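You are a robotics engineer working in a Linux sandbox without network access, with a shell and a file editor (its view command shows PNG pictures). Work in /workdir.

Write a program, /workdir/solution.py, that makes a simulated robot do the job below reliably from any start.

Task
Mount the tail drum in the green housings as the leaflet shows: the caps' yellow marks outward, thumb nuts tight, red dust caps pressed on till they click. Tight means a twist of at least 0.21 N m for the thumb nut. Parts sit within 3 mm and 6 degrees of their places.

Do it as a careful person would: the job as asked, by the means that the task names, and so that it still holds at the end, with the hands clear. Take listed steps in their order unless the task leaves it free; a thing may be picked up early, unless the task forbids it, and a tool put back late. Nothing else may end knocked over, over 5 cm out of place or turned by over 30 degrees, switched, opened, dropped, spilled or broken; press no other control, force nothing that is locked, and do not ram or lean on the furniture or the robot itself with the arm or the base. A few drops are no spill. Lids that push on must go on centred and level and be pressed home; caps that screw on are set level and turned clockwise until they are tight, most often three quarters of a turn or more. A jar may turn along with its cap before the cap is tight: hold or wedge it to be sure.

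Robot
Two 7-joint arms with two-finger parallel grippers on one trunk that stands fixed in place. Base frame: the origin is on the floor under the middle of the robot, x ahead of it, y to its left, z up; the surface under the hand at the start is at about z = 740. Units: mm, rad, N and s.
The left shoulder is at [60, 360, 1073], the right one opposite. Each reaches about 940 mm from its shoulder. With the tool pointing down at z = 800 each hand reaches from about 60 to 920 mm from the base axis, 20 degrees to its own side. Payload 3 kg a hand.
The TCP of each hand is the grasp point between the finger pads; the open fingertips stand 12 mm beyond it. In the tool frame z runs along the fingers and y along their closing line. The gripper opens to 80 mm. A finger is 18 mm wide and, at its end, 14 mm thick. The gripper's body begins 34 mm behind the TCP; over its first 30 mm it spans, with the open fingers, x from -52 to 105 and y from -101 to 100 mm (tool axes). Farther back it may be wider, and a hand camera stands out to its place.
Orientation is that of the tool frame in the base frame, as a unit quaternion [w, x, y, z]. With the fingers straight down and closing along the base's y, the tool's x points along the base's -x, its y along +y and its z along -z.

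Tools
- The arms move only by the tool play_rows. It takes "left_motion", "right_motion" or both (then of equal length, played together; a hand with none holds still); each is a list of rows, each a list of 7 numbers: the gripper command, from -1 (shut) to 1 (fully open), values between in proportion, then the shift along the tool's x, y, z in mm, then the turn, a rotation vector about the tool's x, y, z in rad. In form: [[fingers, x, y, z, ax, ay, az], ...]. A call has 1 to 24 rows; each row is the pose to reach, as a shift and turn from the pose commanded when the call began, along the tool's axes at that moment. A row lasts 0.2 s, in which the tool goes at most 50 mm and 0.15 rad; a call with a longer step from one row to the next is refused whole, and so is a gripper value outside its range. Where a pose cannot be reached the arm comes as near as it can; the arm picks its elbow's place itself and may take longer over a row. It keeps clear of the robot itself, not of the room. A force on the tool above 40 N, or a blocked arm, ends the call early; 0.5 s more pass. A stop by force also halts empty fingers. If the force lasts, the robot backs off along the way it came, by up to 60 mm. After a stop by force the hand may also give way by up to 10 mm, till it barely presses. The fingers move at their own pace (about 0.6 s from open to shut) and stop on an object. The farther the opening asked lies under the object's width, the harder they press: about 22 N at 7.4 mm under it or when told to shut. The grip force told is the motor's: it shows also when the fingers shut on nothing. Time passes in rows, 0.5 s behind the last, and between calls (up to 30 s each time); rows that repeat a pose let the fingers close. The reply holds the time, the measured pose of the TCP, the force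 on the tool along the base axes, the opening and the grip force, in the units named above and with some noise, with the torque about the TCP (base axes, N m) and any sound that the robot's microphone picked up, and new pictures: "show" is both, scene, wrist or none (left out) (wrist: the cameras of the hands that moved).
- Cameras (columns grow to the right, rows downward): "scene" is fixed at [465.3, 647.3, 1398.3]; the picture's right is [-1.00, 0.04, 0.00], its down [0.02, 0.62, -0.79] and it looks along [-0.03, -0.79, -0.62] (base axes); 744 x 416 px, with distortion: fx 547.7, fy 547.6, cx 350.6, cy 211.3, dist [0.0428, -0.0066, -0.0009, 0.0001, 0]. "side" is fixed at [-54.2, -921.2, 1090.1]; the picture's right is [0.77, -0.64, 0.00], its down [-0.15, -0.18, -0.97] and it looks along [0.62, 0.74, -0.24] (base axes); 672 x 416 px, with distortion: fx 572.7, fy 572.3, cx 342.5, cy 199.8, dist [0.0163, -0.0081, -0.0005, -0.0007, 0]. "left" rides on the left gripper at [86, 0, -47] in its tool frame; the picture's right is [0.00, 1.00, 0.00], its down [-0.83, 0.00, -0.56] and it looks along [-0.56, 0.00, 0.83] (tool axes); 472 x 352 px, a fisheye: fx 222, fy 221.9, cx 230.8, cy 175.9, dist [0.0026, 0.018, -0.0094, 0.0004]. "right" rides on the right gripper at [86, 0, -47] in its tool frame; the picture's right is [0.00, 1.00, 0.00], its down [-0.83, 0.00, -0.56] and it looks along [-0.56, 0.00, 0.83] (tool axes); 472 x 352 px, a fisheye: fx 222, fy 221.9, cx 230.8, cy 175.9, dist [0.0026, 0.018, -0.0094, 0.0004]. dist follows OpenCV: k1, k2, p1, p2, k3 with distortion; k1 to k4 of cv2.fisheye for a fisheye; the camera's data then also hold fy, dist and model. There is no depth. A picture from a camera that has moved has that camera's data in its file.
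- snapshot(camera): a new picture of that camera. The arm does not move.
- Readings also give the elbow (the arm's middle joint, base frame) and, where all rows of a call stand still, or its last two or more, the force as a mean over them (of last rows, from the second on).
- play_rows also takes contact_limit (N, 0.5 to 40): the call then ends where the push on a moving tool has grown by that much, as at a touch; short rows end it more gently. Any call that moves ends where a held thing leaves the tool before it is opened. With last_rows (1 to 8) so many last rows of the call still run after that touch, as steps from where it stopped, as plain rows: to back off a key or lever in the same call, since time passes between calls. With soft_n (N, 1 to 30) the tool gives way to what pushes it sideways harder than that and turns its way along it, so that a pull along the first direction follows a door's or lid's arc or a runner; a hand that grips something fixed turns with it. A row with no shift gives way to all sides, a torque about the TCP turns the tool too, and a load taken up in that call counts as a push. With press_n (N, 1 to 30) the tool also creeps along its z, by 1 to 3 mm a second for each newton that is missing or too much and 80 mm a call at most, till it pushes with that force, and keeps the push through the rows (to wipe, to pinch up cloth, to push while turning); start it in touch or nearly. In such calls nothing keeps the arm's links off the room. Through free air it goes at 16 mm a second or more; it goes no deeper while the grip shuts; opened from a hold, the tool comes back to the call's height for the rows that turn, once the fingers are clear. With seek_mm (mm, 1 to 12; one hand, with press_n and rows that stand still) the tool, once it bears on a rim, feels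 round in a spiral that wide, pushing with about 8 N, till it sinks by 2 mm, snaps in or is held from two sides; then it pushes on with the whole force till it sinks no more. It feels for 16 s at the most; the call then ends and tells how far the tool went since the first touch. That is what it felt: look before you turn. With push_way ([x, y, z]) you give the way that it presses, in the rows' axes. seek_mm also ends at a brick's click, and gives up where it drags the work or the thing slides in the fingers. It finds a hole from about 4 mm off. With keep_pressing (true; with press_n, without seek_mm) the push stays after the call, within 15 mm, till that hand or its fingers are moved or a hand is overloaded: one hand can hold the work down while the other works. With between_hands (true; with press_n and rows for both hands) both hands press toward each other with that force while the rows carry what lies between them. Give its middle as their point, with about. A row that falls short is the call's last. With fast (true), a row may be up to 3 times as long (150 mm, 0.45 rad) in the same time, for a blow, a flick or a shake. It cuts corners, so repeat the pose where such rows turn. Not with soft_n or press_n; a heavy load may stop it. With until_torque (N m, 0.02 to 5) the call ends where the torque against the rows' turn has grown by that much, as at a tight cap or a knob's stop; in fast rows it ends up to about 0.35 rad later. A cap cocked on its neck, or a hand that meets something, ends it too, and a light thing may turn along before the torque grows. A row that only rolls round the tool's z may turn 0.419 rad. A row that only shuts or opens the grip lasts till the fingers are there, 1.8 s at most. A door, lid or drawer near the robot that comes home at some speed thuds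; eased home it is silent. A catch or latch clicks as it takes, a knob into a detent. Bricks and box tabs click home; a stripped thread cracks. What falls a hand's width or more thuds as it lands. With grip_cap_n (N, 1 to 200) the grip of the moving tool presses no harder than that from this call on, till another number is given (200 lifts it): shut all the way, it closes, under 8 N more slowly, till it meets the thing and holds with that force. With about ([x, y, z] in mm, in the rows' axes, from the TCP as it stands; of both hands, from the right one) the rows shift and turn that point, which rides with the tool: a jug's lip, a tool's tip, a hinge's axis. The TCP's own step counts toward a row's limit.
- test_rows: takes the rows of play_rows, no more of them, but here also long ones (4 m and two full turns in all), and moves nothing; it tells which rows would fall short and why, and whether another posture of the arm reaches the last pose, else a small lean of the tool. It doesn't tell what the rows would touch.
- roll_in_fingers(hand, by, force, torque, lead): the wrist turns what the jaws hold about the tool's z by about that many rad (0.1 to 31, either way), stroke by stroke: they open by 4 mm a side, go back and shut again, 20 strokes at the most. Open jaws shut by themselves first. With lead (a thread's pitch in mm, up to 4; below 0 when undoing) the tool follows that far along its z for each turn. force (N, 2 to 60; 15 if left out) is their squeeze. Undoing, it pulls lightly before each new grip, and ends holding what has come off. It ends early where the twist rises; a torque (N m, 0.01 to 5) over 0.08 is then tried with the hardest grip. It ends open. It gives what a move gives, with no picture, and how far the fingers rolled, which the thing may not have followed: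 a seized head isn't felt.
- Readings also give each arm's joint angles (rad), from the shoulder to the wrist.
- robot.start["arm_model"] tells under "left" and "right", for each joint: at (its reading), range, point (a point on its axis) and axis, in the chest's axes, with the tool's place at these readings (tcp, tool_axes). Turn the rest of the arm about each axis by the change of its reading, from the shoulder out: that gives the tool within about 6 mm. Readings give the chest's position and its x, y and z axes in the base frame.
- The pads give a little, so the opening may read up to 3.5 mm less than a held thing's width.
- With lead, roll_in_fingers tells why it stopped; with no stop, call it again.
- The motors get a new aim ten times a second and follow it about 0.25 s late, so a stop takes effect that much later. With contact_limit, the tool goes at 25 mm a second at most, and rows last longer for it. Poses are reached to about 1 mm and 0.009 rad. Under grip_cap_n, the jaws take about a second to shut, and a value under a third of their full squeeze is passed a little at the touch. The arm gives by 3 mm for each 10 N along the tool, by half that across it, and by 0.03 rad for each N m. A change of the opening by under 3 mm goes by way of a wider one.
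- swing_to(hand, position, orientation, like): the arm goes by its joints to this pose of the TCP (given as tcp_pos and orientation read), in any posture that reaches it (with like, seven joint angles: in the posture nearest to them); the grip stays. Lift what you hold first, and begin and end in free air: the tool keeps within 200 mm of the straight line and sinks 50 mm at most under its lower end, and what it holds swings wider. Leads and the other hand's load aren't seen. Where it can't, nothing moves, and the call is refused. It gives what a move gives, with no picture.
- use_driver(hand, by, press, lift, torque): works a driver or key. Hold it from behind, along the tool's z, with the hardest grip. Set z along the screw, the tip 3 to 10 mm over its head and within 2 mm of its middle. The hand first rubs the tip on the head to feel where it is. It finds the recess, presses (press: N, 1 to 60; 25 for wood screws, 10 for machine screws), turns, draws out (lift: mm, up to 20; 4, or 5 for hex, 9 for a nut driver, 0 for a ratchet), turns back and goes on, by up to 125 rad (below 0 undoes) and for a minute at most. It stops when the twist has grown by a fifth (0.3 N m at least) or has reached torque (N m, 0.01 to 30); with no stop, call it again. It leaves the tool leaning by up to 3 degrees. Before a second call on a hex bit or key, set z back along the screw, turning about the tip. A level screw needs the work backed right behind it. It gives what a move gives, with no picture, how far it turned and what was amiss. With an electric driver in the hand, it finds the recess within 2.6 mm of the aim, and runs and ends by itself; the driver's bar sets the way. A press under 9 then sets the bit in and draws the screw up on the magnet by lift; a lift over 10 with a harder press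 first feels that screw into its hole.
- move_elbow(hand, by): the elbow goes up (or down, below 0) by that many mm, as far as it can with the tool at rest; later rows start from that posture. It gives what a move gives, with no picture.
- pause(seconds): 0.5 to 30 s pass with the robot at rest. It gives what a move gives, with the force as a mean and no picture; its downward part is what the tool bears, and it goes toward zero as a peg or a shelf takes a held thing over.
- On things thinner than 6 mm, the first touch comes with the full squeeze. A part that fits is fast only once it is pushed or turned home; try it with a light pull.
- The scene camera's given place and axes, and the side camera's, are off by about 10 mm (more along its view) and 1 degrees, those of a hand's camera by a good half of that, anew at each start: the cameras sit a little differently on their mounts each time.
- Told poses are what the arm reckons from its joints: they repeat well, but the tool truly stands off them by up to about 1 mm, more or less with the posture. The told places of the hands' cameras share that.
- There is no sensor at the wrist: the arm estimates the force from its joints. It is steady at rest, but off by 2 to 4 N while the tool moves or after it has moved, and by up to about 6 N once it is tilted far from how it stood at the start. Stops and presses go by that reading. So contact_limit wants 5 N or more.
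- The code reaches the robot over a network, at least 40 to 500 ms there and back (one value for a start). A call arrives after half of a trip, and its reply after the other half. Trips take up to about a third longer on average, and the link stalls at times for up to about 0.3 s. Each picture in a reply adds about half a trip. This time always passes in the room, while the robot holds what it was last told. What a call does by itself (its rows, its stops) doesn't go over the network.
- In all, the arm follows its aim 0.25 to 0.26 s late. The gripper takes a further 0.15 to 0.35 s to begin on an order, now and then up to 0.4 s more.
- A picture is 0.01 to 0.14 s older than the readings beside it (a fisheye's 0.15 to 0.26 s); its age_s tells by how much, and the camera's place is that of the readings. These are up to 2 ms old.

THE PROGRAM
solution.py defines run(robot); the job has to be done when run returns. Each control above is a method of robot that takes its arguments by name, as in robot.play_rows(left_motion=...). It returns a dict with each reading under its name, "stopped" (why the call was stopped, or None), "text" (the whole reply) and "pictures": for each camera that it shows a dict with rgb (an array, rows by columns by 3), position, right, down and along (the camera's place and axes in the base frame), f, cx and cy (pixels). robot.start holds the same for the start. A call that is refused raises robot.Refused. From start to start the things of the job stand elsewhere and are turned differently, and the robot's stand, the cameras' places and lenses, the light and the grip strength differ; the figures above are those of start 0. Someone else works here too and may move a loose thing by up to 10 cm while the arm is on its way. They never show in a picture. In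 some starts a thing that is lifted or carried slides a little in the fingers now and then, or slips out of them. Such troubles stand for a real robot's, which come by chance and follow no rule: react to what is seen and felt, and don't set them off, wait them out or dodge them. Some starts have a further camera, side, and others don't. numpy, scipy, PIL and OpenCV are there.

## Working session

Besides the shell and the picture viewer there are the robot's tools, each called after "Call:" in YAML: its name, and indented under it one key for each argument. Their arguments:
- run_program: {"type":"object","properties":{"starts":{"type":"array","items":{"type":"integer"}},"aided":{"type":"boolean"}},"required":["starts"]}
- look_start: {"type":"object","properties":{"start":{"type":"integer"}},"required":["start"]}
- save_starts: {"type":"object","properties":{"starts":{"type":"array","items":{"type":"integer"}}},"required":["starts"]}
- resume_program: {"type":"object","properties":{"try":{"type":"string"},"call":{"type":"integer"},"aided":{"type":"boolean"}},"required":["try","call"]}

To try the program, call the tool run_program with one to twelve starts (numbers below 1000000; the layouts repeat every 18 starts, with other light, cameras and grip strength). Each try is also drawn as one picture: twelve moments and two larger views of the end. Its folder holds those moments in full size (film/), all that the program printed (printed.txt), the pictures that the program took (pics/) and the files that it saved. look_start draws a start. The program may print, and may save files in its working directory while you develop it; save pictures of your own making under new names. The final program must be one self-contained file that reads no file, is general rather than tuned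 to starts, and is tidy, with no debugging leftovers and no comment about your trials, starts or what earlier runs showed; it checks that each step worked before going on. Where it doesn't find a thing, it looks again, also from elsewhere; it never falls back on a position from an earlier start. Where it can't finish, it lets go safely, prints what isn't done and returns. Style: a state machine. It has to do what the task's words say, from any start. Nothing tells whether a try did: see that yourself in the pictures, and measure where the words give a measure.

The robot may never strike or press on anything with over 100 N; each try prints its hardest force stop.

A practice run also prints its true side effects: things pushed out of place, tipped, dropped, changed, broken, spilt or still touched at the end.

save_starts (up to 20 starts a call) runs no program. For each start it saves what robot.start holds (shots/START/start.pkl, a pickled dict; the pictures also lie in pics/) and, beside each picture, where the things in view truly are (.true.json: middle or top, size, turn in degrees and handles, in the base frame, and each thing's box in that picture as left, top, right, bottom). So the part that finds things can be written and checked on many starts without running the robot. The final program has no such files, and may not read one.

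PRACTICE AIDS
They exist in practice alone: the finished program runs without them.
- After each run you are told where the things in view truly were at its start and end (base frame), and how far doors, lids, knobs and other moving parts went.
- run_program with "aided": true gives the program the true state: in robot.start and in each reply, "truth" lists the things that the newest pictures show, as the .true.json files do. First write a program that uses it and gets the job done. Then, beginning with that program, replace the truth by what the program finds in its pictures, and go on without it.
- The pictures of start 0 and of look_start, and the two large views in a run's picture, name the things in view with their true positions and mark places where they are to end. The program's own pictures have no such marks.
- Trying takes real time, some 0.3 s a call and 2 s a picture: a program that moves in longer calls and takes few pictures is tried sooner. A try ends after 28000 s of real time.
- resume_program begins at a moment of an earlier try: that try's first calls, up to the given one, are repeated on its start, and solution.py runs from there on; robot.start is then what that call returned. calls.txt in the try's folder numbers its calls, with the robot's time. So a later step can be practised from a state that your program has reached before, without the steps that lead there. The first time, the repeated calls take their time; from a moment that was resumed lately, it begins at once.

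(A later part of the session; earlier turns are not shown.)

Call:
run_program:
  starts: [136,137,138,139,140,141,142,143,144,145,146,147]

```text
start 136: the program ran to its end; ended at 2001 s after 684 calls; force stops 0; side effects: none; picture: runs/073_start136/film.png
truly, at the start (base frame, mm): tail drum middle [411.0, 145.0, 786.0], turned -94.0 degrees; drum shaft middle [400.0, -15.0, 768.0], turned -94.0 degrees; brass spacer middle [372.0, 322.0, 753.0], turned 134.0 degrees; ball bearing middle [506.0, 360.0, 760.0], turned 104.0 degrees; end disc middle [400.0, 226.0, 780.0], turned -99.0 degrees; housing cap middle [608.0, 303.0, 763.0], turned 157.0 degrees; brass spacer middle [519.0, -358.0, 753.0], turned 7.0 degrees; ball bearing middle [494.0, -164.0, 760.0], turned -59.0 degrees; end disc middle [354.0, -294.0, 780.0], turned -92.0 degrees; housing cap middle [427.0, -366.0, 763.0], turned 95.0 degrees; dust cap middle [532.0, 236.0, 748.0], turned 140.0 degrees; thumb nut middle [347.0, 335.0, 747.0], turned -154.0 degrees; thumb nut middle [675.0, 186.0, 747.0], turned 138.0 degrees; dust cap middle [328.0, -39.0, 748.0], turned 122.0 degrees; thumb nut middle [604.0, -305.0, 747.0], turned 158.0 degrees; thumb nut middle [662.0, 5.0, 747.0], turned 102.0 degrees
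truly, at the end (base frame, mm): tail drum middle [559.0, 21.0, 783.0], turned -90.0 degrees; drum shaft middle [559.0, 21.0, 783.0], turned 90.0 degrees; brass spacer middle [559.0, 72.0, 783.0], turned -90.0 degrees; ball bearing middle [559.0, 92.0, 784.0], turned -90.0 degrees; end disc middle [560.0, 104.0, 784.0], turned -90.0 degrees; housing cap middle [560.0, 97.0, 807.0], turned 90.0 degrees; brass spacer middle [559.0, -29.0, 783.0], turned -90.0 degrees; ball bearing middle [559.0, -51.0, 784.0], turned 90.0 degrees; end disc middle [559.0, -63.0, 783.0], turned -90.0 degrees; housing cap middle [559.0, -55.0, 807.0], turned -90.0 degrees; dust cap middle [560.0, 97.0, 828.0], turned 110.0 degrees; thumb nut middle [513.0, -55.0, 813.0], turned 137.0 degrees; thumb nut middle [514.0, 97.0, 813.0], turned 26.0 degrees; dust cap middle [559.0, -55.0, 828.0], turned 122.0 degrees; thumb nut middle [606.0, 96.0, 813.0], turned -179.0 degrees; thumb nut middle [605.0, -56.0, 813.0], turned 107.0 degrees
The tail drum is mounted.

start 137: the program ran to its end; ended at 1858 s after 667 calls; force stops 0; side effects: none; picture: runs/073_start137/film.png
truly, at the start (base frame, mm): tail drum middle [411.0, 219.0, 768.0], turned -100.0 degrees; drum shaft middle [343.0, -162.0, 768.0], turned -87.0 degrees; brass spacer middle [602.0, 221.0, 753.0], turned -24.0 degrees; ball bearing middle [593.0, 129.0, 760.0], turned -105.0 degrees; end disc middle [353.0, 74.0, 780.0], turned -91.0 degrees; housing cap middle [487.0, 75.0, 763.0], turned 102.0 degrees; brass spacer middle [375.0, -301.0, 753.0], turned 37.0 degrees; ball bearing middle [285.0, -482.0, 760.0], turned 66.0 degrees; end disc middle [355.0, -442.0, 780.0], turned -92.0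 degrees; housing cap middle [477.0, -403.0, 763.0], turned 166.0 degrees; dust cap middle [371.0, 228.0, 748.0], turned 84.0 degrees; thumb nut middle [350.0, 232.0, 747.0], turned -30.0 degrees; thumb nut middle [522.0, 225.0, 747.0], turned -144.0 degrees; dust cap middle [454.0, -271.0, 748.0], turned 44.0 degrees; thumb nut middle [627.0, -110.0, 747.0], turned -108.0 degrees; thumb nut middle [289.0, -327.0, 747.0], turned -131.0 degrees
truly, at the end (base frame, mm): tail drum middle [508.0, -128.0, 783.0], turned -90.0 degrees; drum shaft middle [508.0, -128.0, 783.0], turned 90.0 degrees; brass spacer middle [508.0, -77.0, 783.0], turned -90.0 degrees; ball bearing middle [508.0, -56.0, 784.0], turned 90.0 degrees; end disc middle [507.0, -45.0, 783.0], turned -90.0 degrees; housing cap middle [508.0, -52.0, 807.0], turned 90.0 degrees; brass spacer middle [508.0, -178.0, 783.0], turned -90.0 degrees; ball bearing middle [508.0, -200.0, 784.0], turned -90.0 degrees; end disc middle [508.0, -212.0, 783.0], turned -90.0 degrees; housing cap middle [508.0, -205.0, 807.0], turned -90.0 degrees; dust cap middle [508.0, -52.0, 828.0], turned 69.0 degrees; thumb nut middle [554.0, -52.0, 813.0], turned -100.0 degrees; thumb nut middle [462.0, -53.0, 813.0], turned 164.0 degrees; dust cap middle [508.0, -205.0, 828.0], turned 29.0 degrees; thumb nut middle [462.0, -205.0, 813.0], turned -57.0 degrees; thumb nut middle [554.0, -204.0, 813.0], turned -107.0 degrees
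The tail drum is mounted.

start 138: the program ran to its end; ended at 1651 s after 608 calls; force stops 0; side effects: none; picture: runs/073_start138/film.png
truly, at the start (base frame, mm): tail drum middle [494.0, 183.0, 768.0], turned 123.0 degrees; drum shaft middle [338.0, -97.0, 768.0], turned -92.0 degrees; brass spacer middle [344.0, 341.0, 753.0], turned -25.0 degrees; ball bearing middle [484.0, 296.0, 760.0], turned -80.0 degrees; end disc middle [360.0, 195.0, 780.0], turned -90.0 degrees; housing cap middle [421.0, 289.0, 763.0], turned 180.0 degrees; brass spacer middle [631.0, -50.0, 753.0], turned -68.0 degrees; ball bearing middle [531.0, -403.0, 760.0], turned -4.0 degrees; end disc middle [341.0, -335.0, 780.0], turned -95.0 degrees; housing cap middle [498.0, -238.0, 763.0], turned -27.0 degrees; dust cap middle [450.0, 112.0, 748.0], turned 75.0 degrees; thumb nut middle [573.0, 202.0, 747.0], turned -38.0 degrees; thumb nut middle [283.0, 180.0, 747.0], turned -19.0 degrees; dust cap middle [416.0, -202.0, 748.0], turned 159.0 degrees; thumb nut middle [264.0, -171.0, 747.0], turned 179.0 degrees; thumb nut middle [650.0, -285.0, 747.0], turned -134.0 degrees
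truly, at the end (base frame, mm): tail drum middle [510.0, -29.0, 783.0], turned 90.0 degrees; drum shaft middle [510.0, -30.0, 783.0], turned 90.0 degrees; brass spacer middle [510.0, -80.0, 783.0], turned 90.0 degrees; ball bearing middle [510.0, 42.0, 784.0], turned -90.0 degrees; end disc middle [510.0, 54.0, 784.0], turned -90.0 degrees; housing cap middle [511.0, 47.0, 807.0], turned 90.0 degrees; brass spacer middle [510.0, 21.0, 783.0], turned 90.0 degrees; ball bearing middle [510.0, -101.0, 784.0], turned -90.0 degrees; end disc middle [509.0, -113.0, 784.0], turned -90.0 degrees; housing cap middle [510.0, -105.0, 807.0], turned -90.0 degrees; dust cap middle [450.0, 112.0, 748.0], turned 75.0 degrees; thumb nut middle [464.0, 46.0, 813.0], turned -92.0 degrees; thumb nut middle [464.0, -106.0, 813.0], turned -74.0 degrees; dust cap middle [416.0, -202.0, 748.0], turned 159.0 degrees; thumb nut middle [96.0, -170.0, 53.0], turned -160.0 degrees; thumb nut middle [556.0, 46.0, 813.0], turned -109.0 degrees
While fitting and tightening the thumb nuts: the nut slipped out of the fingers.
While fitting and tightening the thumb nuts: no nut is seen within reach.
While fitting and tightening the thumb nuts: no nut is seen within reach.
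While fitting and tightening the thumb nuts: no nut is seen within reach.
While fitting and tightening the thumb nuts: no nut is seen within reach.
While fitting and tightening the thumb nuts: no nut is seen within reach.
While fitting and tightening the thumb nuts: no nut is seen within reach.
Not done: fitting and tightening the thumb nuts; pressing on the dust caps; the last look at the work.

start 139: the program ran to its end; ended at 1764 s after 615 calls; force stops 0; side effects: none; picture: runs/073_start139/film.png
truly, at the start (base frame, mm): tail drum middle [461.0, 111.0, 786.0], turned -85.0 degrees; drum shaft middle [474.0, -48.0, 768.0], turned -85.0 degrees; brass spacer middle [665.0, 331.0, 753.0], turned -43.0 degrees; ball bearing middle [452.0, 381.0, 760.0], turned -17.0 degrees; end disc middle [463.0, 243.0, 780.0], turned -101.0 degrees; housing cap middle [640.0, 207.0, 763.0], turned 89.0 degrees; brass spacer middle [390.0, -82.0, 753.0], turned 1.0 degrees; ball bearing middle [585.0, -313.0, 760.0], turned 102.0 degrees; end disc middle [485.0, -352.0, 780.0], turned -66.0 degrees; housing cap middle [604.0, -171.0, 763.0], turned -20.0 degrees; dust cap middle [593.0, 379.0, 748.0], turned -32.0 degrees; thumb nut middle [782.0, 247.0, 747.0], turned 48.0 degrees; thumb nut middle [724.0, 96.0, 747.0], turned 142.0 degrees; dust cap middle [468.0, -194.0, 748.0], turned -54.0 degrees; thumb nut middle [602.0, -266.0, 747.0], turned 1.0 degrees; thumb nut middle [674.0, -200.0, 747.0], turned 176.0 degrees
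truly, at the end (base frame, mm): tail drum middle [608.0, 22.0, 783.0], turned -91.0 degrees; drum shaft middle [608.0, 22.0, 783.0], turned 89.0 degrees; brass spacer middle [608.0, 72.0, 783.0], turned 89.0 degrees; ball bearing middle [609.0, 93.0, 784.0], turned -91.0 degrees; end disc middle [609.0, 105.0, 783.0], turned -91.0 degrees; housing cap middle [607.0, -54.0, 807.0], turned -90.0 degrees; brass spacer middle [607.0, -29.0, 783.0], turned -91.0 degrees; ball bearing middle [607.0, -50.0, 784.0], turned 89.0 degrees; end disc middle [607.0, -62.0, 783.0], turned -91.0 degrees; housing cap middle [609.0, 98.0, 807.0], turned 89.0 degrees; dust cap middle [609.0, 98.0, 828.0], turned -78.0 degrees; thumb nut middle [563.0, 98.0, 813.0], turned -11.0 degrees; thumb nut middle [653.0, -55.0, 813.0], turned 74.0 degrees; dust cap middle [607.0, -54.0, 828.0], turned -24.0 degrees; thumb nut middle [561.0, -54.0, 813.0], turned 5.0 degrees; thumb nut middle [655.0, 97.0, 813.0], turned 179.0 degrees
The tail drum is mounted.

start 140: the program ran to its end; ended at 2237 s after 775 calls; force stops 0; side effects: none; picture: runs/073_start140/film.png
truly, at the start (base frame, mm): tail drum middle [367.0, 45.0, 786.0], turned -84.0 degrees; drum shaft middle [383.0, -114.0, 768.0], turned -84.0 degrees; brass spacer middle [548.0, 262.0, 753.0], turned -178.0 degrees; ball bearing middle [413.0, 237.0, 760.0], turned -28.0 degrees; end disc middle [348.0, 139.0, 780.0], turned -91.0 degrees; housing cap middle [528.0, 141.0, 763.0], turned -109.0 degrees; brass spacer middle [536.0, -454.0, 753.0], turned -149.0 degrees; ball bearing middle [287.0, -36.0, 760.0], turned 111.0 degrees; end disc middle [350.0, -349.0, 780.0], turned -100.0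 degrees; housing cap middle [500.0, -318.0, 763.0], turned 68.0 degrees; dust cap middle [611.0, 56.0, 748.0], turned 16.0 degrees; thumb nut middle [291.0, 65.0, 747.0], turned 154.0 degrees; thumb nut middle [329.0, 303.0, 747.0], turned -129.0 degrees; dust cap middle [272.0, -78.0, 748.0], turned -107.0 degrees; thumb nut middle [337.0, -418.0, 747.0], turned -61.0 degrees; thumb nut middle [281.0, -254.0, 747.0], turned -18.0 degrees
truly, at the end (base frame, mm): tail drum middle [508.0, -79.0, 783.0], turned -90.0 degrees; drum shaft middle [508.0, -80.0, 783.0], turned 90.0 degrees; brass spacer middle [508.0, -29.0, 783.0], turned -91.0 degrees; ball bearing middle [508.0, -151.0, 784.0], turned 90.0 degrees; end disc middle [509.0, 3.0, 784.0], turned -90.0 degrees; housing cap middle [509.0, -5.0, 807.0], turned 90.0 degrees; brass spacer middle [508.0, -130.0, 783.0], turned 90.0 degrees; ball bearing middle [509.0, -9.0, 784.0], turned -90.0 degrees; end disc middle [508.0, -163.0, 784.0], turned -90.0 degrees; housing cap middle [508.0, -156.0, 807.0], turned -90.0 degrees; dust cap middle [508.0, -156.0, 828.0], turned 105.0 degrees; thumb nut middle [463.0, -4.0, 813.0], turned 165.0 degrees; thumb nut middle [462.0, -156.0, 813.0], turned 176.0 degrees; dust cap middle [509.0, -5.0, 828.0], turned -91.0 degrees; thumb nut middle [554.0, -156.0, 813.0], turned 123.0 degrees; thumb nut middle [555.0, -4.0, 813.0], turned -11.0 degrees
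While taking up the drum: the spacer slipped out of the fingers.
While taking up the drum: the spacer slipped out of the fingers.
While taking up the drum: the spacer slipped out of the fingers.
The tail drum is mounted.

start 141: the program ran to its end; ended at 1862 s after 685 calls; force stops 0; side effects: none; picture: runs/073_start141/film.png
truly, at the start (base frame, mm): tail drum middle [551.0, 322.0, 768.0], turned -71.0 degrees; drum shaft middle [337.0, -3.0, 768.0], turned -78.0 degrees; brass spacer middle [283.0, 304.0, 753.0], turned 82.0 degrees; ball bearing middle [481.0, 291.0, 760.0], turned -146.0 degrees; end disc middle [372.0, 253.0, 780.0], turned -93.0 degrees; housing cap middle [574.0, 232.0, 763.0], turned -83.0 degrees; brass spacer middle [459.0, -297.0, 753.0], turned 52.0 degrees; ball bearing middle [462.0, -173.0, 760.0], turned -174.0 degrees; end disc middle [351.0, -256.0, 780.0], turned -71.0 degrees; housing cap middle [622.0, -238.0, 763.0], turned 111.0 degrees; dust cap middle [535.0, 430.0, 748.0], turned -71.0 degrees; thumb nut middle [339.0, 467.0, 747.0], turned -176.0 degrees; thumb nut middle [445.0, 265.0, 747.0], turned -63.0 degrees; dust cap middle [410.0, -38.0, 748.0], turned -43.0 degrees; thumb nut middle [510.0, -102.0, 747.0], turned 137.0 degrees; thumb nut middle [614.0, -146.0, 747.0], turned 95.0 degrees
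truly, at the end (base frame, mm): tail drum middle [508.0, 71.0, 783.0], turned -90.0 degrees; drum shaft middle [508.0, 71.0, 783.0], turned 90.0 degrees; brass spacer middle [508.0, 20.0, 783.0], turned -90.0 degrees; ball bearing middle [508.0, 143.0, 784.0], turned 90.0 degrees; end disc middle [508.0, 154.0, 783.0], turned -90.0 degrees; housing cap middle [508.0, -5.0, 807.0], turned -90.0 degrees; brass spacer middle [508.0, 121.0, 783.0], turned -90.0 degrees; ball bearing middle [508.0, 0.0, 784.0], turned 90.0 degrees; end disc middle [508.0, -13.0, 784.0], turned -90.0 degrees; housing cap middle [508.0, 146.0, 807.0], turned 90.0 degrees; dust cap middle [508.0, 146.0, 828.0], turned -131.0 degrees; thumb nut middle [554.0, -5.0, 813.0], turned 100.0 degrees; thumb nut middle [462.0, 147.0, 813.0], turned -119.0 degrees; dust cap middle [508.0, -5.0, 828.0], turned -12.0 degrees; thumb nut middle [462.0, -5.0, 813.0], turned 124.0 degrees; thumb nut middle [554.0, 147.0, 813.0], turned 77.0 degrees
The tail drum is mounted.

start 142: the program ran to its end; ended at 1979 s after 663 calls; force stops 0; side effects: none; picture: runs/073_start142/film.png
truly, at the start (base frame, mm): tail drum middle [380.0, 129.0, 786.0], turned -91.0 degrees; drum shaft middle [377.0, -31.0, 768.0], turned -91.0 degrees; brass spacer middle [343.0, 376.0, 753.0], turned -45.0 degrees; ball bearing middle [522.0, 284.0, 760.0], turned -151.0 degrees; end disc middle [430.0, 277.0, 780.0], turned -79.0 degrees; housing cap middle [577.0, 374.0, 763.0], turned 46.0 degrees; brass spacer middle [542.0, -345.0, 753.0], turned -28.0 degrees; ball bearing middle [366.0, -181.0, 760.0], turned 12.0 degrees; end disc middle [521.0, -265.0, 780.0], turned -66.0 degrees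; housing cap middle [680.0, -302.0, 763.0], turned 81.0 degrees; dust cap middle [467.0, -10.0, 748.0], turned -7.0 degrees; thumb nut middle [668.0, 144.0, 747.0], turned -64.0 degrees; thumb nut middle [565.0, 178.0, 747.0], turned -21.0 degrees; dust cap middle [708.0, 69.0, 748.0], turned 132.0 degrees; thumb nut middle [417.0, -345.0, 747.0], turned 91.0 degrees; thumb nut middle [721.0, -223.0, 747.0], turned -65.0 degrees
truly, at the end (base frame, mm): tail drum middle [559.0, 19.0, 783.0], turned -90.0 degrees; drum shaft middle [559.0, 19.0, 783.0], turned 90.0 degrees; brass spacer middle [559.0, 69.0, 783.0], turned 90.0 degrees; ball bearing middle [559.0, 90.0, 784.0], turned 90.0 degrees; end disc middle [559.0, 102.0, 783.0], turned -90.0 degrees; housing cap middle [559.0, 95.0, 807.0], turned 90.0 degrees; brass spacer middle [559.0, -32.0, 783.0], turned -90.0 degrees; ball bearing middle [559.0, -53.0, 784.0], turned -90.0 degrees; end disc middle [559.0, -65.0, 783.0], turned -90.0 degrees; housing cap middle [559.0, -58.0, 807.0], turned -90.0 degrees; dust cap middle [559.0, -58.0, 828.0], turned 13.0 degrees; thumb nut middle [605.0, -57.0, 813.0], turned -36.0 degrees; thumb nut middle [513.0, 95.0, 813.0], turned -55.0 degrees; dust cap middle [559.0, 95.0, 828.0], turned 27.0 degrees; thumb nut middle [513.0, -57.0, 813.0], turned -139.0 degrees; thumb nut middle [605.0, 95.0, 813.0], turned -53.0 degrees
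The tail drum is mounted.

start 143: the program ran to its end; ended at 1970 s after 691 calls; force stops 0; side effects: none; picture: runs/073_start143/film.png
truly, at the start (base frame, mm): tail drum middle [530.0, 129.0, 786.0], turned -92.0 degrees; drum shaft middle [525.0, -31.0, 768.0], turned -92.0 degrees; brass spacer middle [567.0, 249.0, 753.0], turned 178.0 degrees; ball bearing middle [438.0, 133.0, 760.0], turned 55.0 degrees; end disc middle [499.0, 212.0, 780.0], turned -95.0 degrees; housing cap middle [760.0, 329.0, 763.0], turned -40.0 degrees; brass spacer middle [654.0, -154.0, 753.0], turned -35.0 degrees; ball bearing middle [469.0, -258.0, 760.0], turned 175.0 degrees; end disc middle [498.0, -343.0, 780.0], turned -96.0 degrees; housing cap middle [843.0, -293.0, 763.0], turned -69.0 degrees; dust cap middle [600.0, 382.0, 748.0], turned -75.0 degrees; thumb nut middle [609.0, 328.0, 747.0], turned 98.0 degrees; thumb nut middle [424.0, 254.0, 747.0], turned -149.0 degrees; dust cap middle [517.0, -192.0, 748.0], turned -31.0 degrees; thumb nut middle [600.0, -171.0, 747.0], turned 14.0 degrees; thumb nut middle [653.0, -292.0, 747.0], turned 132.0 degrees
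truly, at the end (base frame, mm): tail drum middle [659.0, 22.0, 783.0], turned -90.0 degrees; drum shaft middle [659.0, 22.0, 783.0], turned 90.0 degrees; brass spacer middle [659.0, 72.0, 783.0], turned 90.0 degrees; ball bearing middle [659.0, 92.0, 784.0], turned -90.0 degrees; end disc middle [658.0, 104.0, 783.0], turned -90.0 degrees; housing cap middle [659.0, 97.0, 807.0], turned 90.0 degrees; brass spacer middle [659.0, -29.0, 783.0], turned -90.0 degrees; ball bearing middle [659.0, -50.0, 784.0], turned 90.0 degrees; end disc middle [659.0, -62.0, 783.0], turned -90.0 degrees; housing cap middle [660.0, -54.0, 807.0], turned -89.0 degrees; dust cap middle [659.0, 97.0, 828.0], turned -120.0 degrees; thumb nut middle [705.0, 98.0, 813.0], turned 25.0 degrees; thumb nut middle [613.0, 97.0, 813.0], turned 149.0 degrees; dust cap middle [660.0, -54.0, 828.0], turned -1.0 degrees; thumb nut middle [613.0, -55.0, 813.0], turned 11.0 degrees; thumb nut middle [705.0, -54.0, 813.0], turned 146.0 degrees
While taking up the drum: the spacer slipped out of the fingers.
While putting on the spacers and bearings: the bearing slipped out of the fingers.
The tail drum is mounted.

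start 144: the program ran to its end; ended at 2025 s after 662 calls; force stops 0; side effects: none; picture: runs/073_start144/film.png
truly, at the start (base frame, mm): tail drum middle [415.0, -58.0, 786.0], turned -93.0 degrees; drum shaft middle [408.0, -218.0, 768.0], turned -93.0 degrees; brass spacer middle [476.0, 193.0, 753.0], turned -19.0 degrees; ball bearing middle [320.0, -119.0, 760.0], turned 147.0 degrees; end disc middle [396.0, 107.0, 780.0], turned -85.0 degrees; housing cap middle [602.0, 172.0, 763.0], turned 97.0 degrees; brass spacer middle [603.0, -478.0, 753.0], turned 124.0 degrees; ball bearing middle [497.0, -475.0, 760.0], turned -78.0 degrees; end disc middle [383.0, -445.0, 780.0], turned -77.0 degrees; housing cap middle [700.0, -442.0, 763.0], turned 166.0 degrees; dust cap middle [326.0, 173.0, 748.0], turned 107.0 degrees; thumb nut middle [426.0, 36.0, 747.0], turned -176.0 degrees; thumb nut middle [588.0, 34.0, 747.0], turned -27.0 degrees; dust cap middle [669.0, -208.0, 748.0], turned -77.0 degrees; thumb nut middle [556.0, -302.0, 747.0], turned -168.0 degrees; thumb nut middle [490.0, -380.0, 747.0], turned 74.0 degrees
truly, at the end (base frame, mm): tail drum middle [559.0, -129.0, 783.0], turned -90.0 degrees; drum shaft middle [559.0, -130.0, 783.0], turned 90.0 degrees; brass spacer middle [559.0, -78.0, 783.0], turned 90.0 degrees; ball bearing middle [559.0, -59.0, 784.0], turned -90.0 degrees; end disc middle [559.0, -47.0, 783.0], turned -90.0 degrees; housing cap middle [559.0, -54.0, 807.0], turned 90.0 degrees; brass spacer middle [558.0, -180.0, 783.0], turned 90.0 degrees; ball bearing middle [558.0, -201.0, 784.0], turned -90.0 degrees; end disc middle [558.0, -213.0, 783.0], turned -90.0 degrees; housing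 cap middle [559.0, -205.0, 807.0], turned -90.0 degrees; dust cap middle [559.0, -54.0, 828.0], turned 93.0 degrees; thumb nut middle [605.0, -54.0, 813.0], turned 168.0 degrees; thumb nut middle [513.0, -54.0, 813.0], turned -58.0 degrees; dust cap middle [559.0, -205.0, 828.0], turned 30.0 degrees; thumb nut middle [604.0, -206.0, 813.0], turned -168.0 degrees; thumb nut middle [512.0, -206.0, 813.0], turned 96.0 degrees
While putting on the spacers and bearings: the spacer slipped out of the fingers.
While fitting and tightening the thumb nuts: the nut slipped out of the fingers.
The tail drum is mounted.

start 145: the program ran to its end; ended at 1833 s after 602 calls; force stops 0; side effects: none; picture: runs/073_start145/film.png
truly, at the start (base frame, mm): tail drum middle [658.0, 234.0, 768.0], turned 162.0 degrees; drum shaft middle [594.0, -57.0, 768.0], turned -90.0 degrees; brass spacer middle [773.0, 347.0, 753.0], turned 60.0 degrees; ball bearing middle [473.0, 292.0, 760.0], turned -4.0 degrees; end disc middle [535.0, 189.0, 780.0], turned -95.0 degrees; housing cap middle [782.0, 156.0, 763.0], turned -109.0 degrees; brass spacer middle [665.0, -437.0, 753.0], turned 65.0 degrees; ball bearing middle [715.0, -344.0, 760.0], turned 125.0 degrees; end disc middle [559.0, -285.0, 780.0], turned -98.0 degrees; housing cap middle [695.0, -239.0, 763.0], turned 120.0 degrees; dust cap middle [695.0, 296.0, 748.0], turned 168.0 degrees; thumb nut middle [735.0, 279.0, 747.0], turned 10.0 degrees; thumb nut middle [674.0, 349.0, 747.0], turned -84.0 degrees; dust cap middle [516.0, -410.0, 748.0], turned -166.0 degrees; thumb nut middle [828.0, -405.0, 747.0], turned -97.0 degrees; thumb nut middle [774.0, -347.0, 747.0], turned -57.0 degrees
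truly, at the end (base frame, mm): tail drum middle [708.0, -29.0, 783.0], turned 89.0 degrees; drum shaft middle [708.0, -29.0, 783.0], turned 89.0 degrees; brass spacer middle [709.0, 22.0, 783.0], turned -90.0 degrees; ball bearing middle [707.0, -101.0, 784.0], turned 89.0 degrees; end disc middle [709.0, 53.0, 783.0], turned -91.0 degrees; housing cap middle [709.0, 46.0, 807.0], turned 89.0 degrees; brass spacer middle [707.0, -80.0, 783.0], turned 89.0 degrees; ball bearing middle [709.0, 42.0, 784.0], turned -91.0 degrees; end disc middle [707.0, -113.0, 783.0], turned -91.0 degrees; housing cap middle [707.0, -105.0, 807.0], turned -91.0 degrees; dust cap middle [709.0, 46.0, 828.0], turned 121.0 degrees; thumb nut middle [755.0, 46.0, 813.0], turned -58.0 degrees; thumb nut middle [663.0, 47.0, 813.0], turned -151.0 degrees; dust cap middle [707.0, -105.0, 828.0], turned -46.0 degrees; thumb nut middle [753.0, -106.0, 813.0], turned -44.0 degrees; thumb nut middle [661.0, -105.0, 813.0], turned -38.0 degrees
The tail drum is mounted.

start 146: the program ran to its end; ended at 1971 s after 746 calls; force stops 0; side effects: none; picture: runs/073_start146/film.png
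truly, at the start (base frame, mm): tail drum middle [602.0, 426.0, 768.0], turned -94.0 degrees; drum shaft middle [452.0, -20.0, 768.0], turned -90.0 degrees; brass spacer middle [362.0, 353.0, 753.0], turned 110.0 degrees; ball bearing middle [375.0, 90.0, 760.0], turned -135.0 degrees; end disc middle [404.0, 238.0, 780.0], turned -91.0 degrees; housing cap middle [675.0, 283.0, 763.0], turned 173.0 degrees; brass spacer middle [469.0, -327.0, 753.0], turned -144.0 degrees; ball bearing middle [367.0, 42.0, 760.0], turned 73.0 degrees; end disc middle [470.0, -250.0, 780.0], turned -83.0 degrees; housing cap middle [741.0, -217.0, 763.0], turned -38.0 degrees; dust cap middle [581.0, 214.0, 748.0], turned -158.0 degrees; thumb nut middle [716.0, 156.0, 747.0], turned 6.0 degrees; thumb nut middle [713.0, -12.0, 747.0], turned -70.0 degrees; dust cap middle [655.0, -197.0, 748.0], turned 109.0 degrees; thumb nut middle [566.0, -263.0, 747.0], turned -34.0 degrees; thumb nut middle [383.0, -283.0, 747.0], turned -109.0 degrees
truly, at the end (base frame, mm): tail drum middle [611.0, 71.0, 783.0], turned -90.0 degrees; drum shaft middle [610.0, 71.0, 783.0], turned 90.0 degrees; brass spacer middle [611.0, 20.0, 783.0], turned -90.0 degrees; ball bearing middle [611.0, -1.0, 784.0], turned 90.0 degrees; end disc middle [610.0, 153.0, 784.0], turned -90.0 degrees; housing cap middle [610.0, 146.0, 807.0], turned 90.0 degrees; brass spacer middle [610.0, 122.0, 783.0], turned -90.0 degrees; ball bearing middle [610.0, 142.0, 784.0], turned -90.0 degrees; end disc middle [611.0, -13.0, 783.0], turned -90.0 degrees; housing cap middle [611.0, -5.0, 807.0], turned -90.0 degrees; dust cap middle [611.0, -5.0, 828.0], turned -143.0 degrees; thumb nut middle [565.0, -6.0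, 813.0], turned -99.0 degrees; thumb nut middle [657.0, -6.0, 813.0], turned -39.0 degrees; dust cap middle [610.0, 146.0, 828.0], turned 139.0 degrees; thumb nut middle [656.0, 146.0, 813.0], turned -46.0 degrees; thumb nut middle [564.0, 146.0, 813.0], turned -105.0 degrees
The tail drum is mounted.

start 147: the program ran to its end; ended at 2048 s after 726 calls; force stops 0; side effects: none; picture: runs/073_start147/film.png
truly, at the start (base frame, mm): tail drum middle [558.0, 420.0, 768.0], turned 172.0 degrees; drum shaft middle [319.0, 9.0, 768.0], turned -82.0 degrees; brass spacer middle [622.0, 292.0, 753.0], turned -84.0 degrees; ball bearing middle [471.0, 337.0, 751.0], turned 1.0 degrees; end disc middle [439.0, 263.0, 780.0], turned -89.0 degrees; housing cap middle [514.0, 299.0, 763.0], turned 176.0 degrees; brass spacer middle [733.0, -204.0, 753.0], turned 4.0 degrees; ball bearing middle [419.0, -167.0, 760.0], turned 65.0 degrees; end disc middle [330.0, -279.0, 780.0], turned -100.0 degrees; housing cap middle [538.0, -214.0, 763.0], turned -17.0 degrees; dust cap middle [460.0, 215.0, 748.0], turned 176.0 degrees; thumb nut middle [337.0, 273.0, 747.0], turned 2.0 degrees; thumb nut middle [641.0, 162.0, 747.0], turned 24.0 degrees; dust cap middle [754.0, -196.0, 748.0], turned -139.0 degrees; thumb nut middle [440.0, -236.0, 747.0], turned -2.0 degrees; thumb nut middle [640.0, 49.0, 747.0], turned -61.0 degrees
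truly, at the end (base frame, mm): tail drum middle [509.0, 69.0, 783.0], turned 90.0 degrees; drum shaft middle [509.0, 68.0, 783.0], turned 90.0 degrees; brass spacer middle [510.0, 18.0, 783.0], turned 91.0 degrees; ball bearing middle [510.0, -3.0, 784.0], turned -90.0 degrees; end disc middle [509.0, 152.0, 784.0], turned -89.0 degrees; housing cap middle [509.0, 144.0, 807.0], turned 90.0 degrees; brass spacer middle [509.0, 119.0, 783.0], turned -90.0 degrees; ball bearing middle [509.0, 139.0, 784.0], turned -90.0 degrees; end disc middle [510.0, -15.0, 783.0], turned -90.0 degrees; housing cap middle [510.0, -8.0, 807.0], turned -90.0 degrees; dust cap middle [510.0, -8.0, 828.0], turned 177.0 degrees; thumb nut middle [555.0, 145.0, 813.0], turned -145.0 degrees; thumb nut middle [464.0, -8.0, 813.0], turned -46.0 degrees; dust cap middle [509.0, 144.0, 828.0], turned -126.0 degrees; thumb nut middle [463.0, 144.0, 813.0], turned 2.0 degrees; thumb nut middle [556.0, -7.0, 813.0], turned 168.0 degrees
While fitting and tightening the thumb nuts: the nut slipped out of the fingers.
The tail drum is mounted.
```

View /workdir/runs/073_start146/film.png

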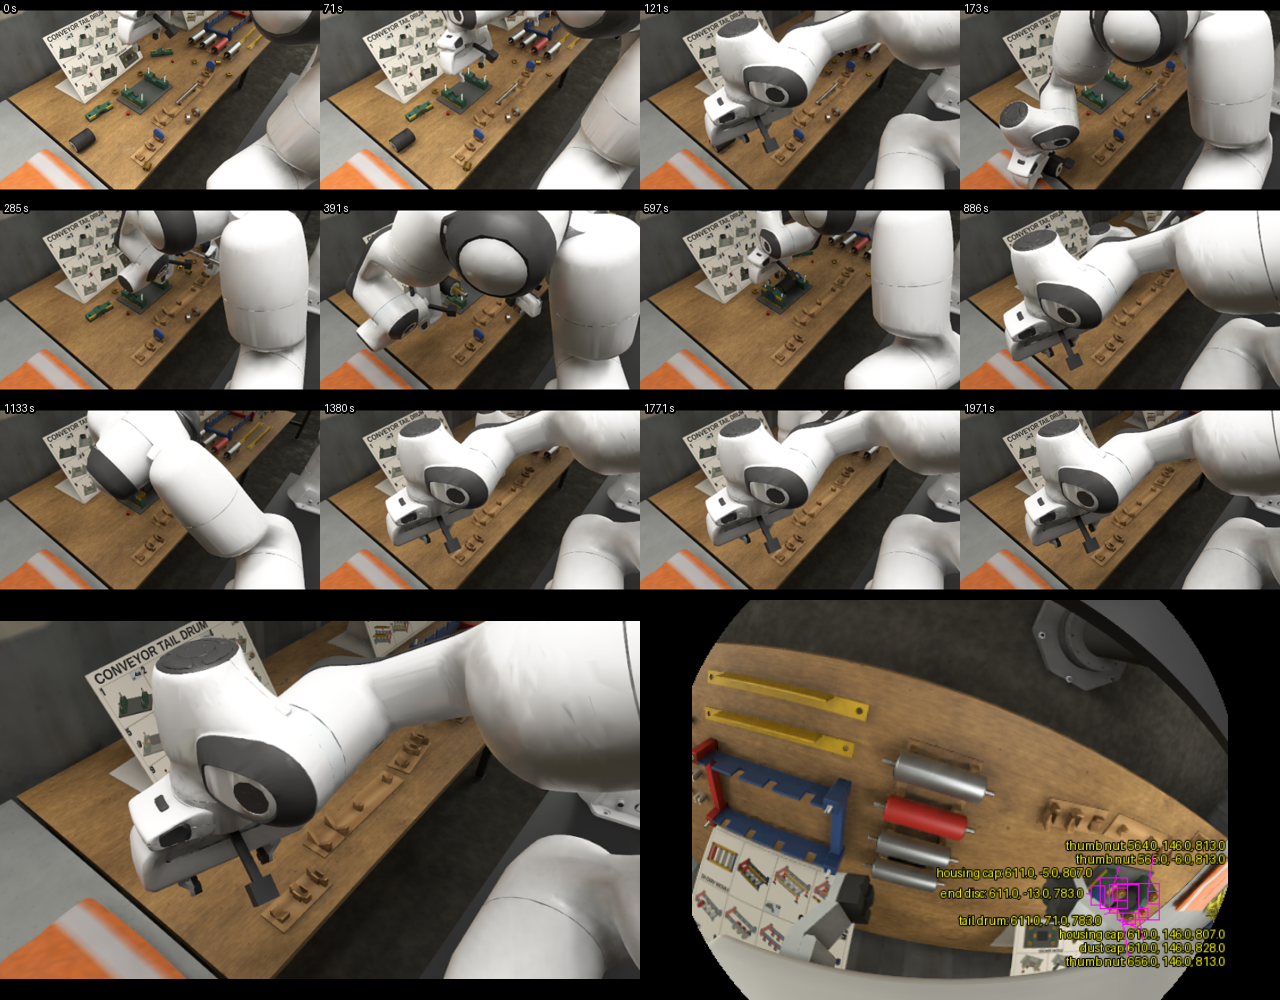

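View /workdir/runs/073_start138/film.png

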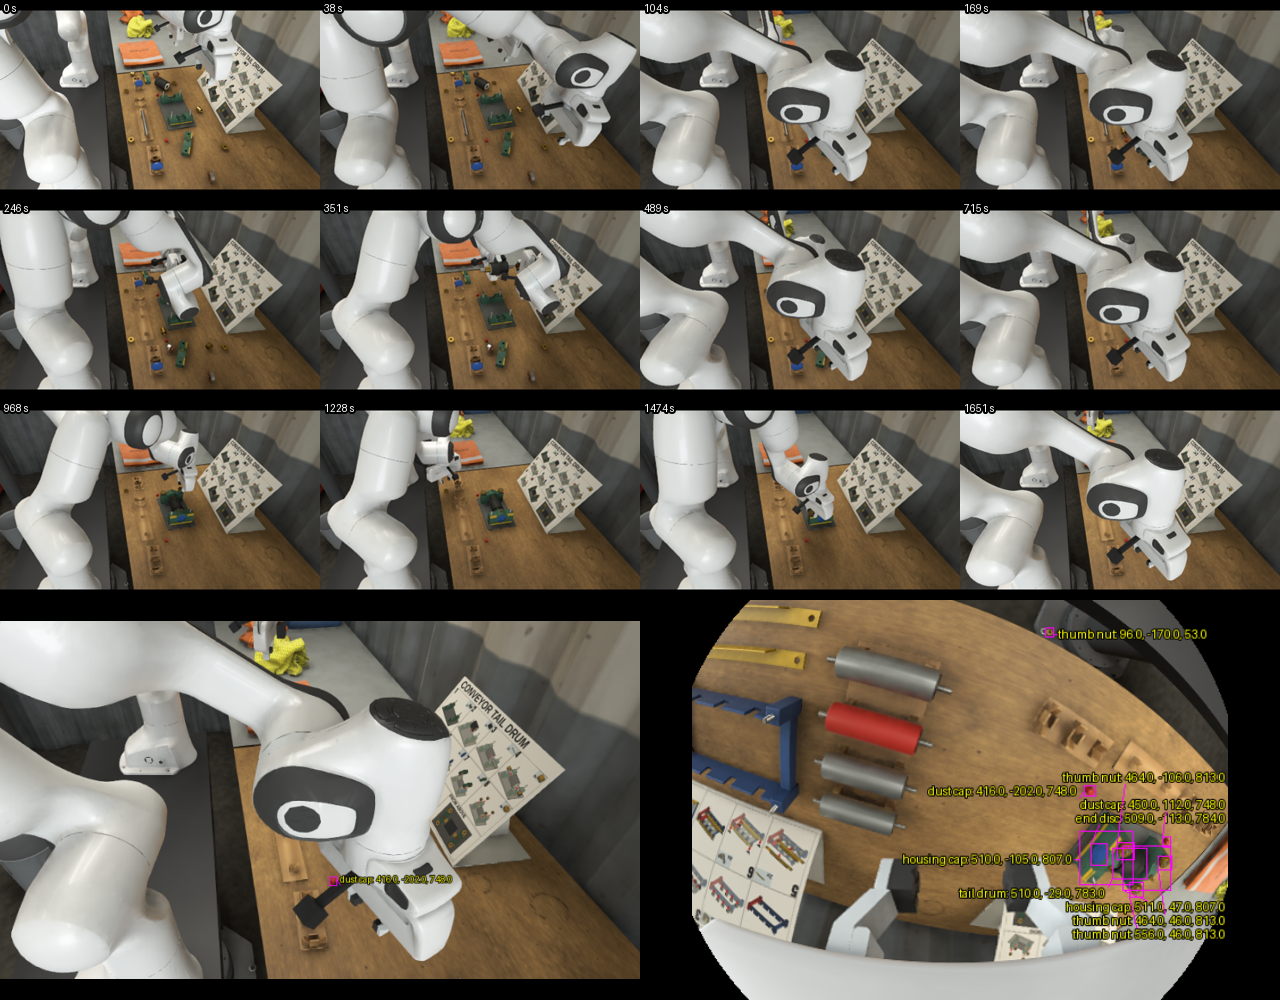

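```bash
cd /workdir; cmp solution.py v/final_e.py && cmp solution.py runs/073_start146/solution.py && echo same; grep -n "^TIGHT" solution.py; sed -n '/^def tighten_nut/,/^def cinch_nut/p' solution.py; grep -c "slipped out" runs/073_start*/printed.txt; grep -l "fingers slip on" runs/073_start*/printed.txt
```

```text
same
1975:TIGHT = 0.21                            # N m
def tighten_nut(hands, arm, seat):
    """Spins a nut down its stud until it is seen on its seat and the wrist feels the twist; gives that twist.

    The fingers begin across their former grip, which squares a nut that has tipped between them.
    """
    bench = hands.bench
    across = heading(bench.base.R.T @ arm.pose.R[:, 1])
    site = Site(hands, arm, seat.pose, [across, across + np.pi])
    arm.set_opening(42)
    site.look_at(THREAD_START + SPINNING_GRIP + 12)

    def nut_offset(expected):
        site.views = [arm.look()]
        found = [site.find(seat, [1, 1, 2.5, 2, 2, 0.01], shift=height * EZ) for height in (THREAD_START, 3.5, 0)]
        return np.median([off for off in found if off is not None] or [expected * EZ], 0)

    def reach_round(off):
        centre = bench.base(seat.pose.p + off * [1, 1, 0]) + (SPINNING_GRIP + np.clip(off[2], 0, 4)) * EZ
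        arm.feel(Pose(centre, down(heading(-arm.pose.R[:, 0]))))

    off = nut_offset(THREAD_START)
    reach_round(off)
    arm.fingers(0)
    if arm.width < SIZES["nut"][0] + 6:
        bench.mounted.remove(seat)
        arm.fingers(42)
        raise Trouble(f"the {seat} is not on its stud")
    for twist in [TIGHT + 0.01] * 5 + [TIGHT] * 2 + [0.85 * TIGHT, 0.7 * TIGHT]:
        by = min(31, 2 * np.pi * max(off[2], 0) / NUT_PITCH + 4)
        reply = hands.link.call("roll_in_fingers", hand=arm.side, by=float(by), force=60, torque=twist, lead=NUT_PITCH)
        arm.set_opening(NUT_OPENING)
        off = nut_offset(max(off[2] - 3.3, 0))
        if "torque asked" in (reply["stopped"] or "") and off[2] < 2:
            site.leave()
            return twist
        reach_round(off)
    site.leave()
    raise Trouble(f"the {seat} does not come tight")


def cinch_nut(hands, arm, seat):
runs/073_start136/printed.txt:0
runs/073_start137/printed.txt:0
runs/073_start138/printed.txt:1
runs/073_start139/printed.txt:0
runs/073_start140/printed.txt:3
runs/073_start141/printed.txt:0
runs/073_start142/printed.txt:0
runs/073_start143/printed.txt:2
runs/073_start144/printed.txt:2
runs/073_start145/printed.txt:0
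runs/073_start146/printed.txt:0
runs/073_start147/printed.txt:1
```

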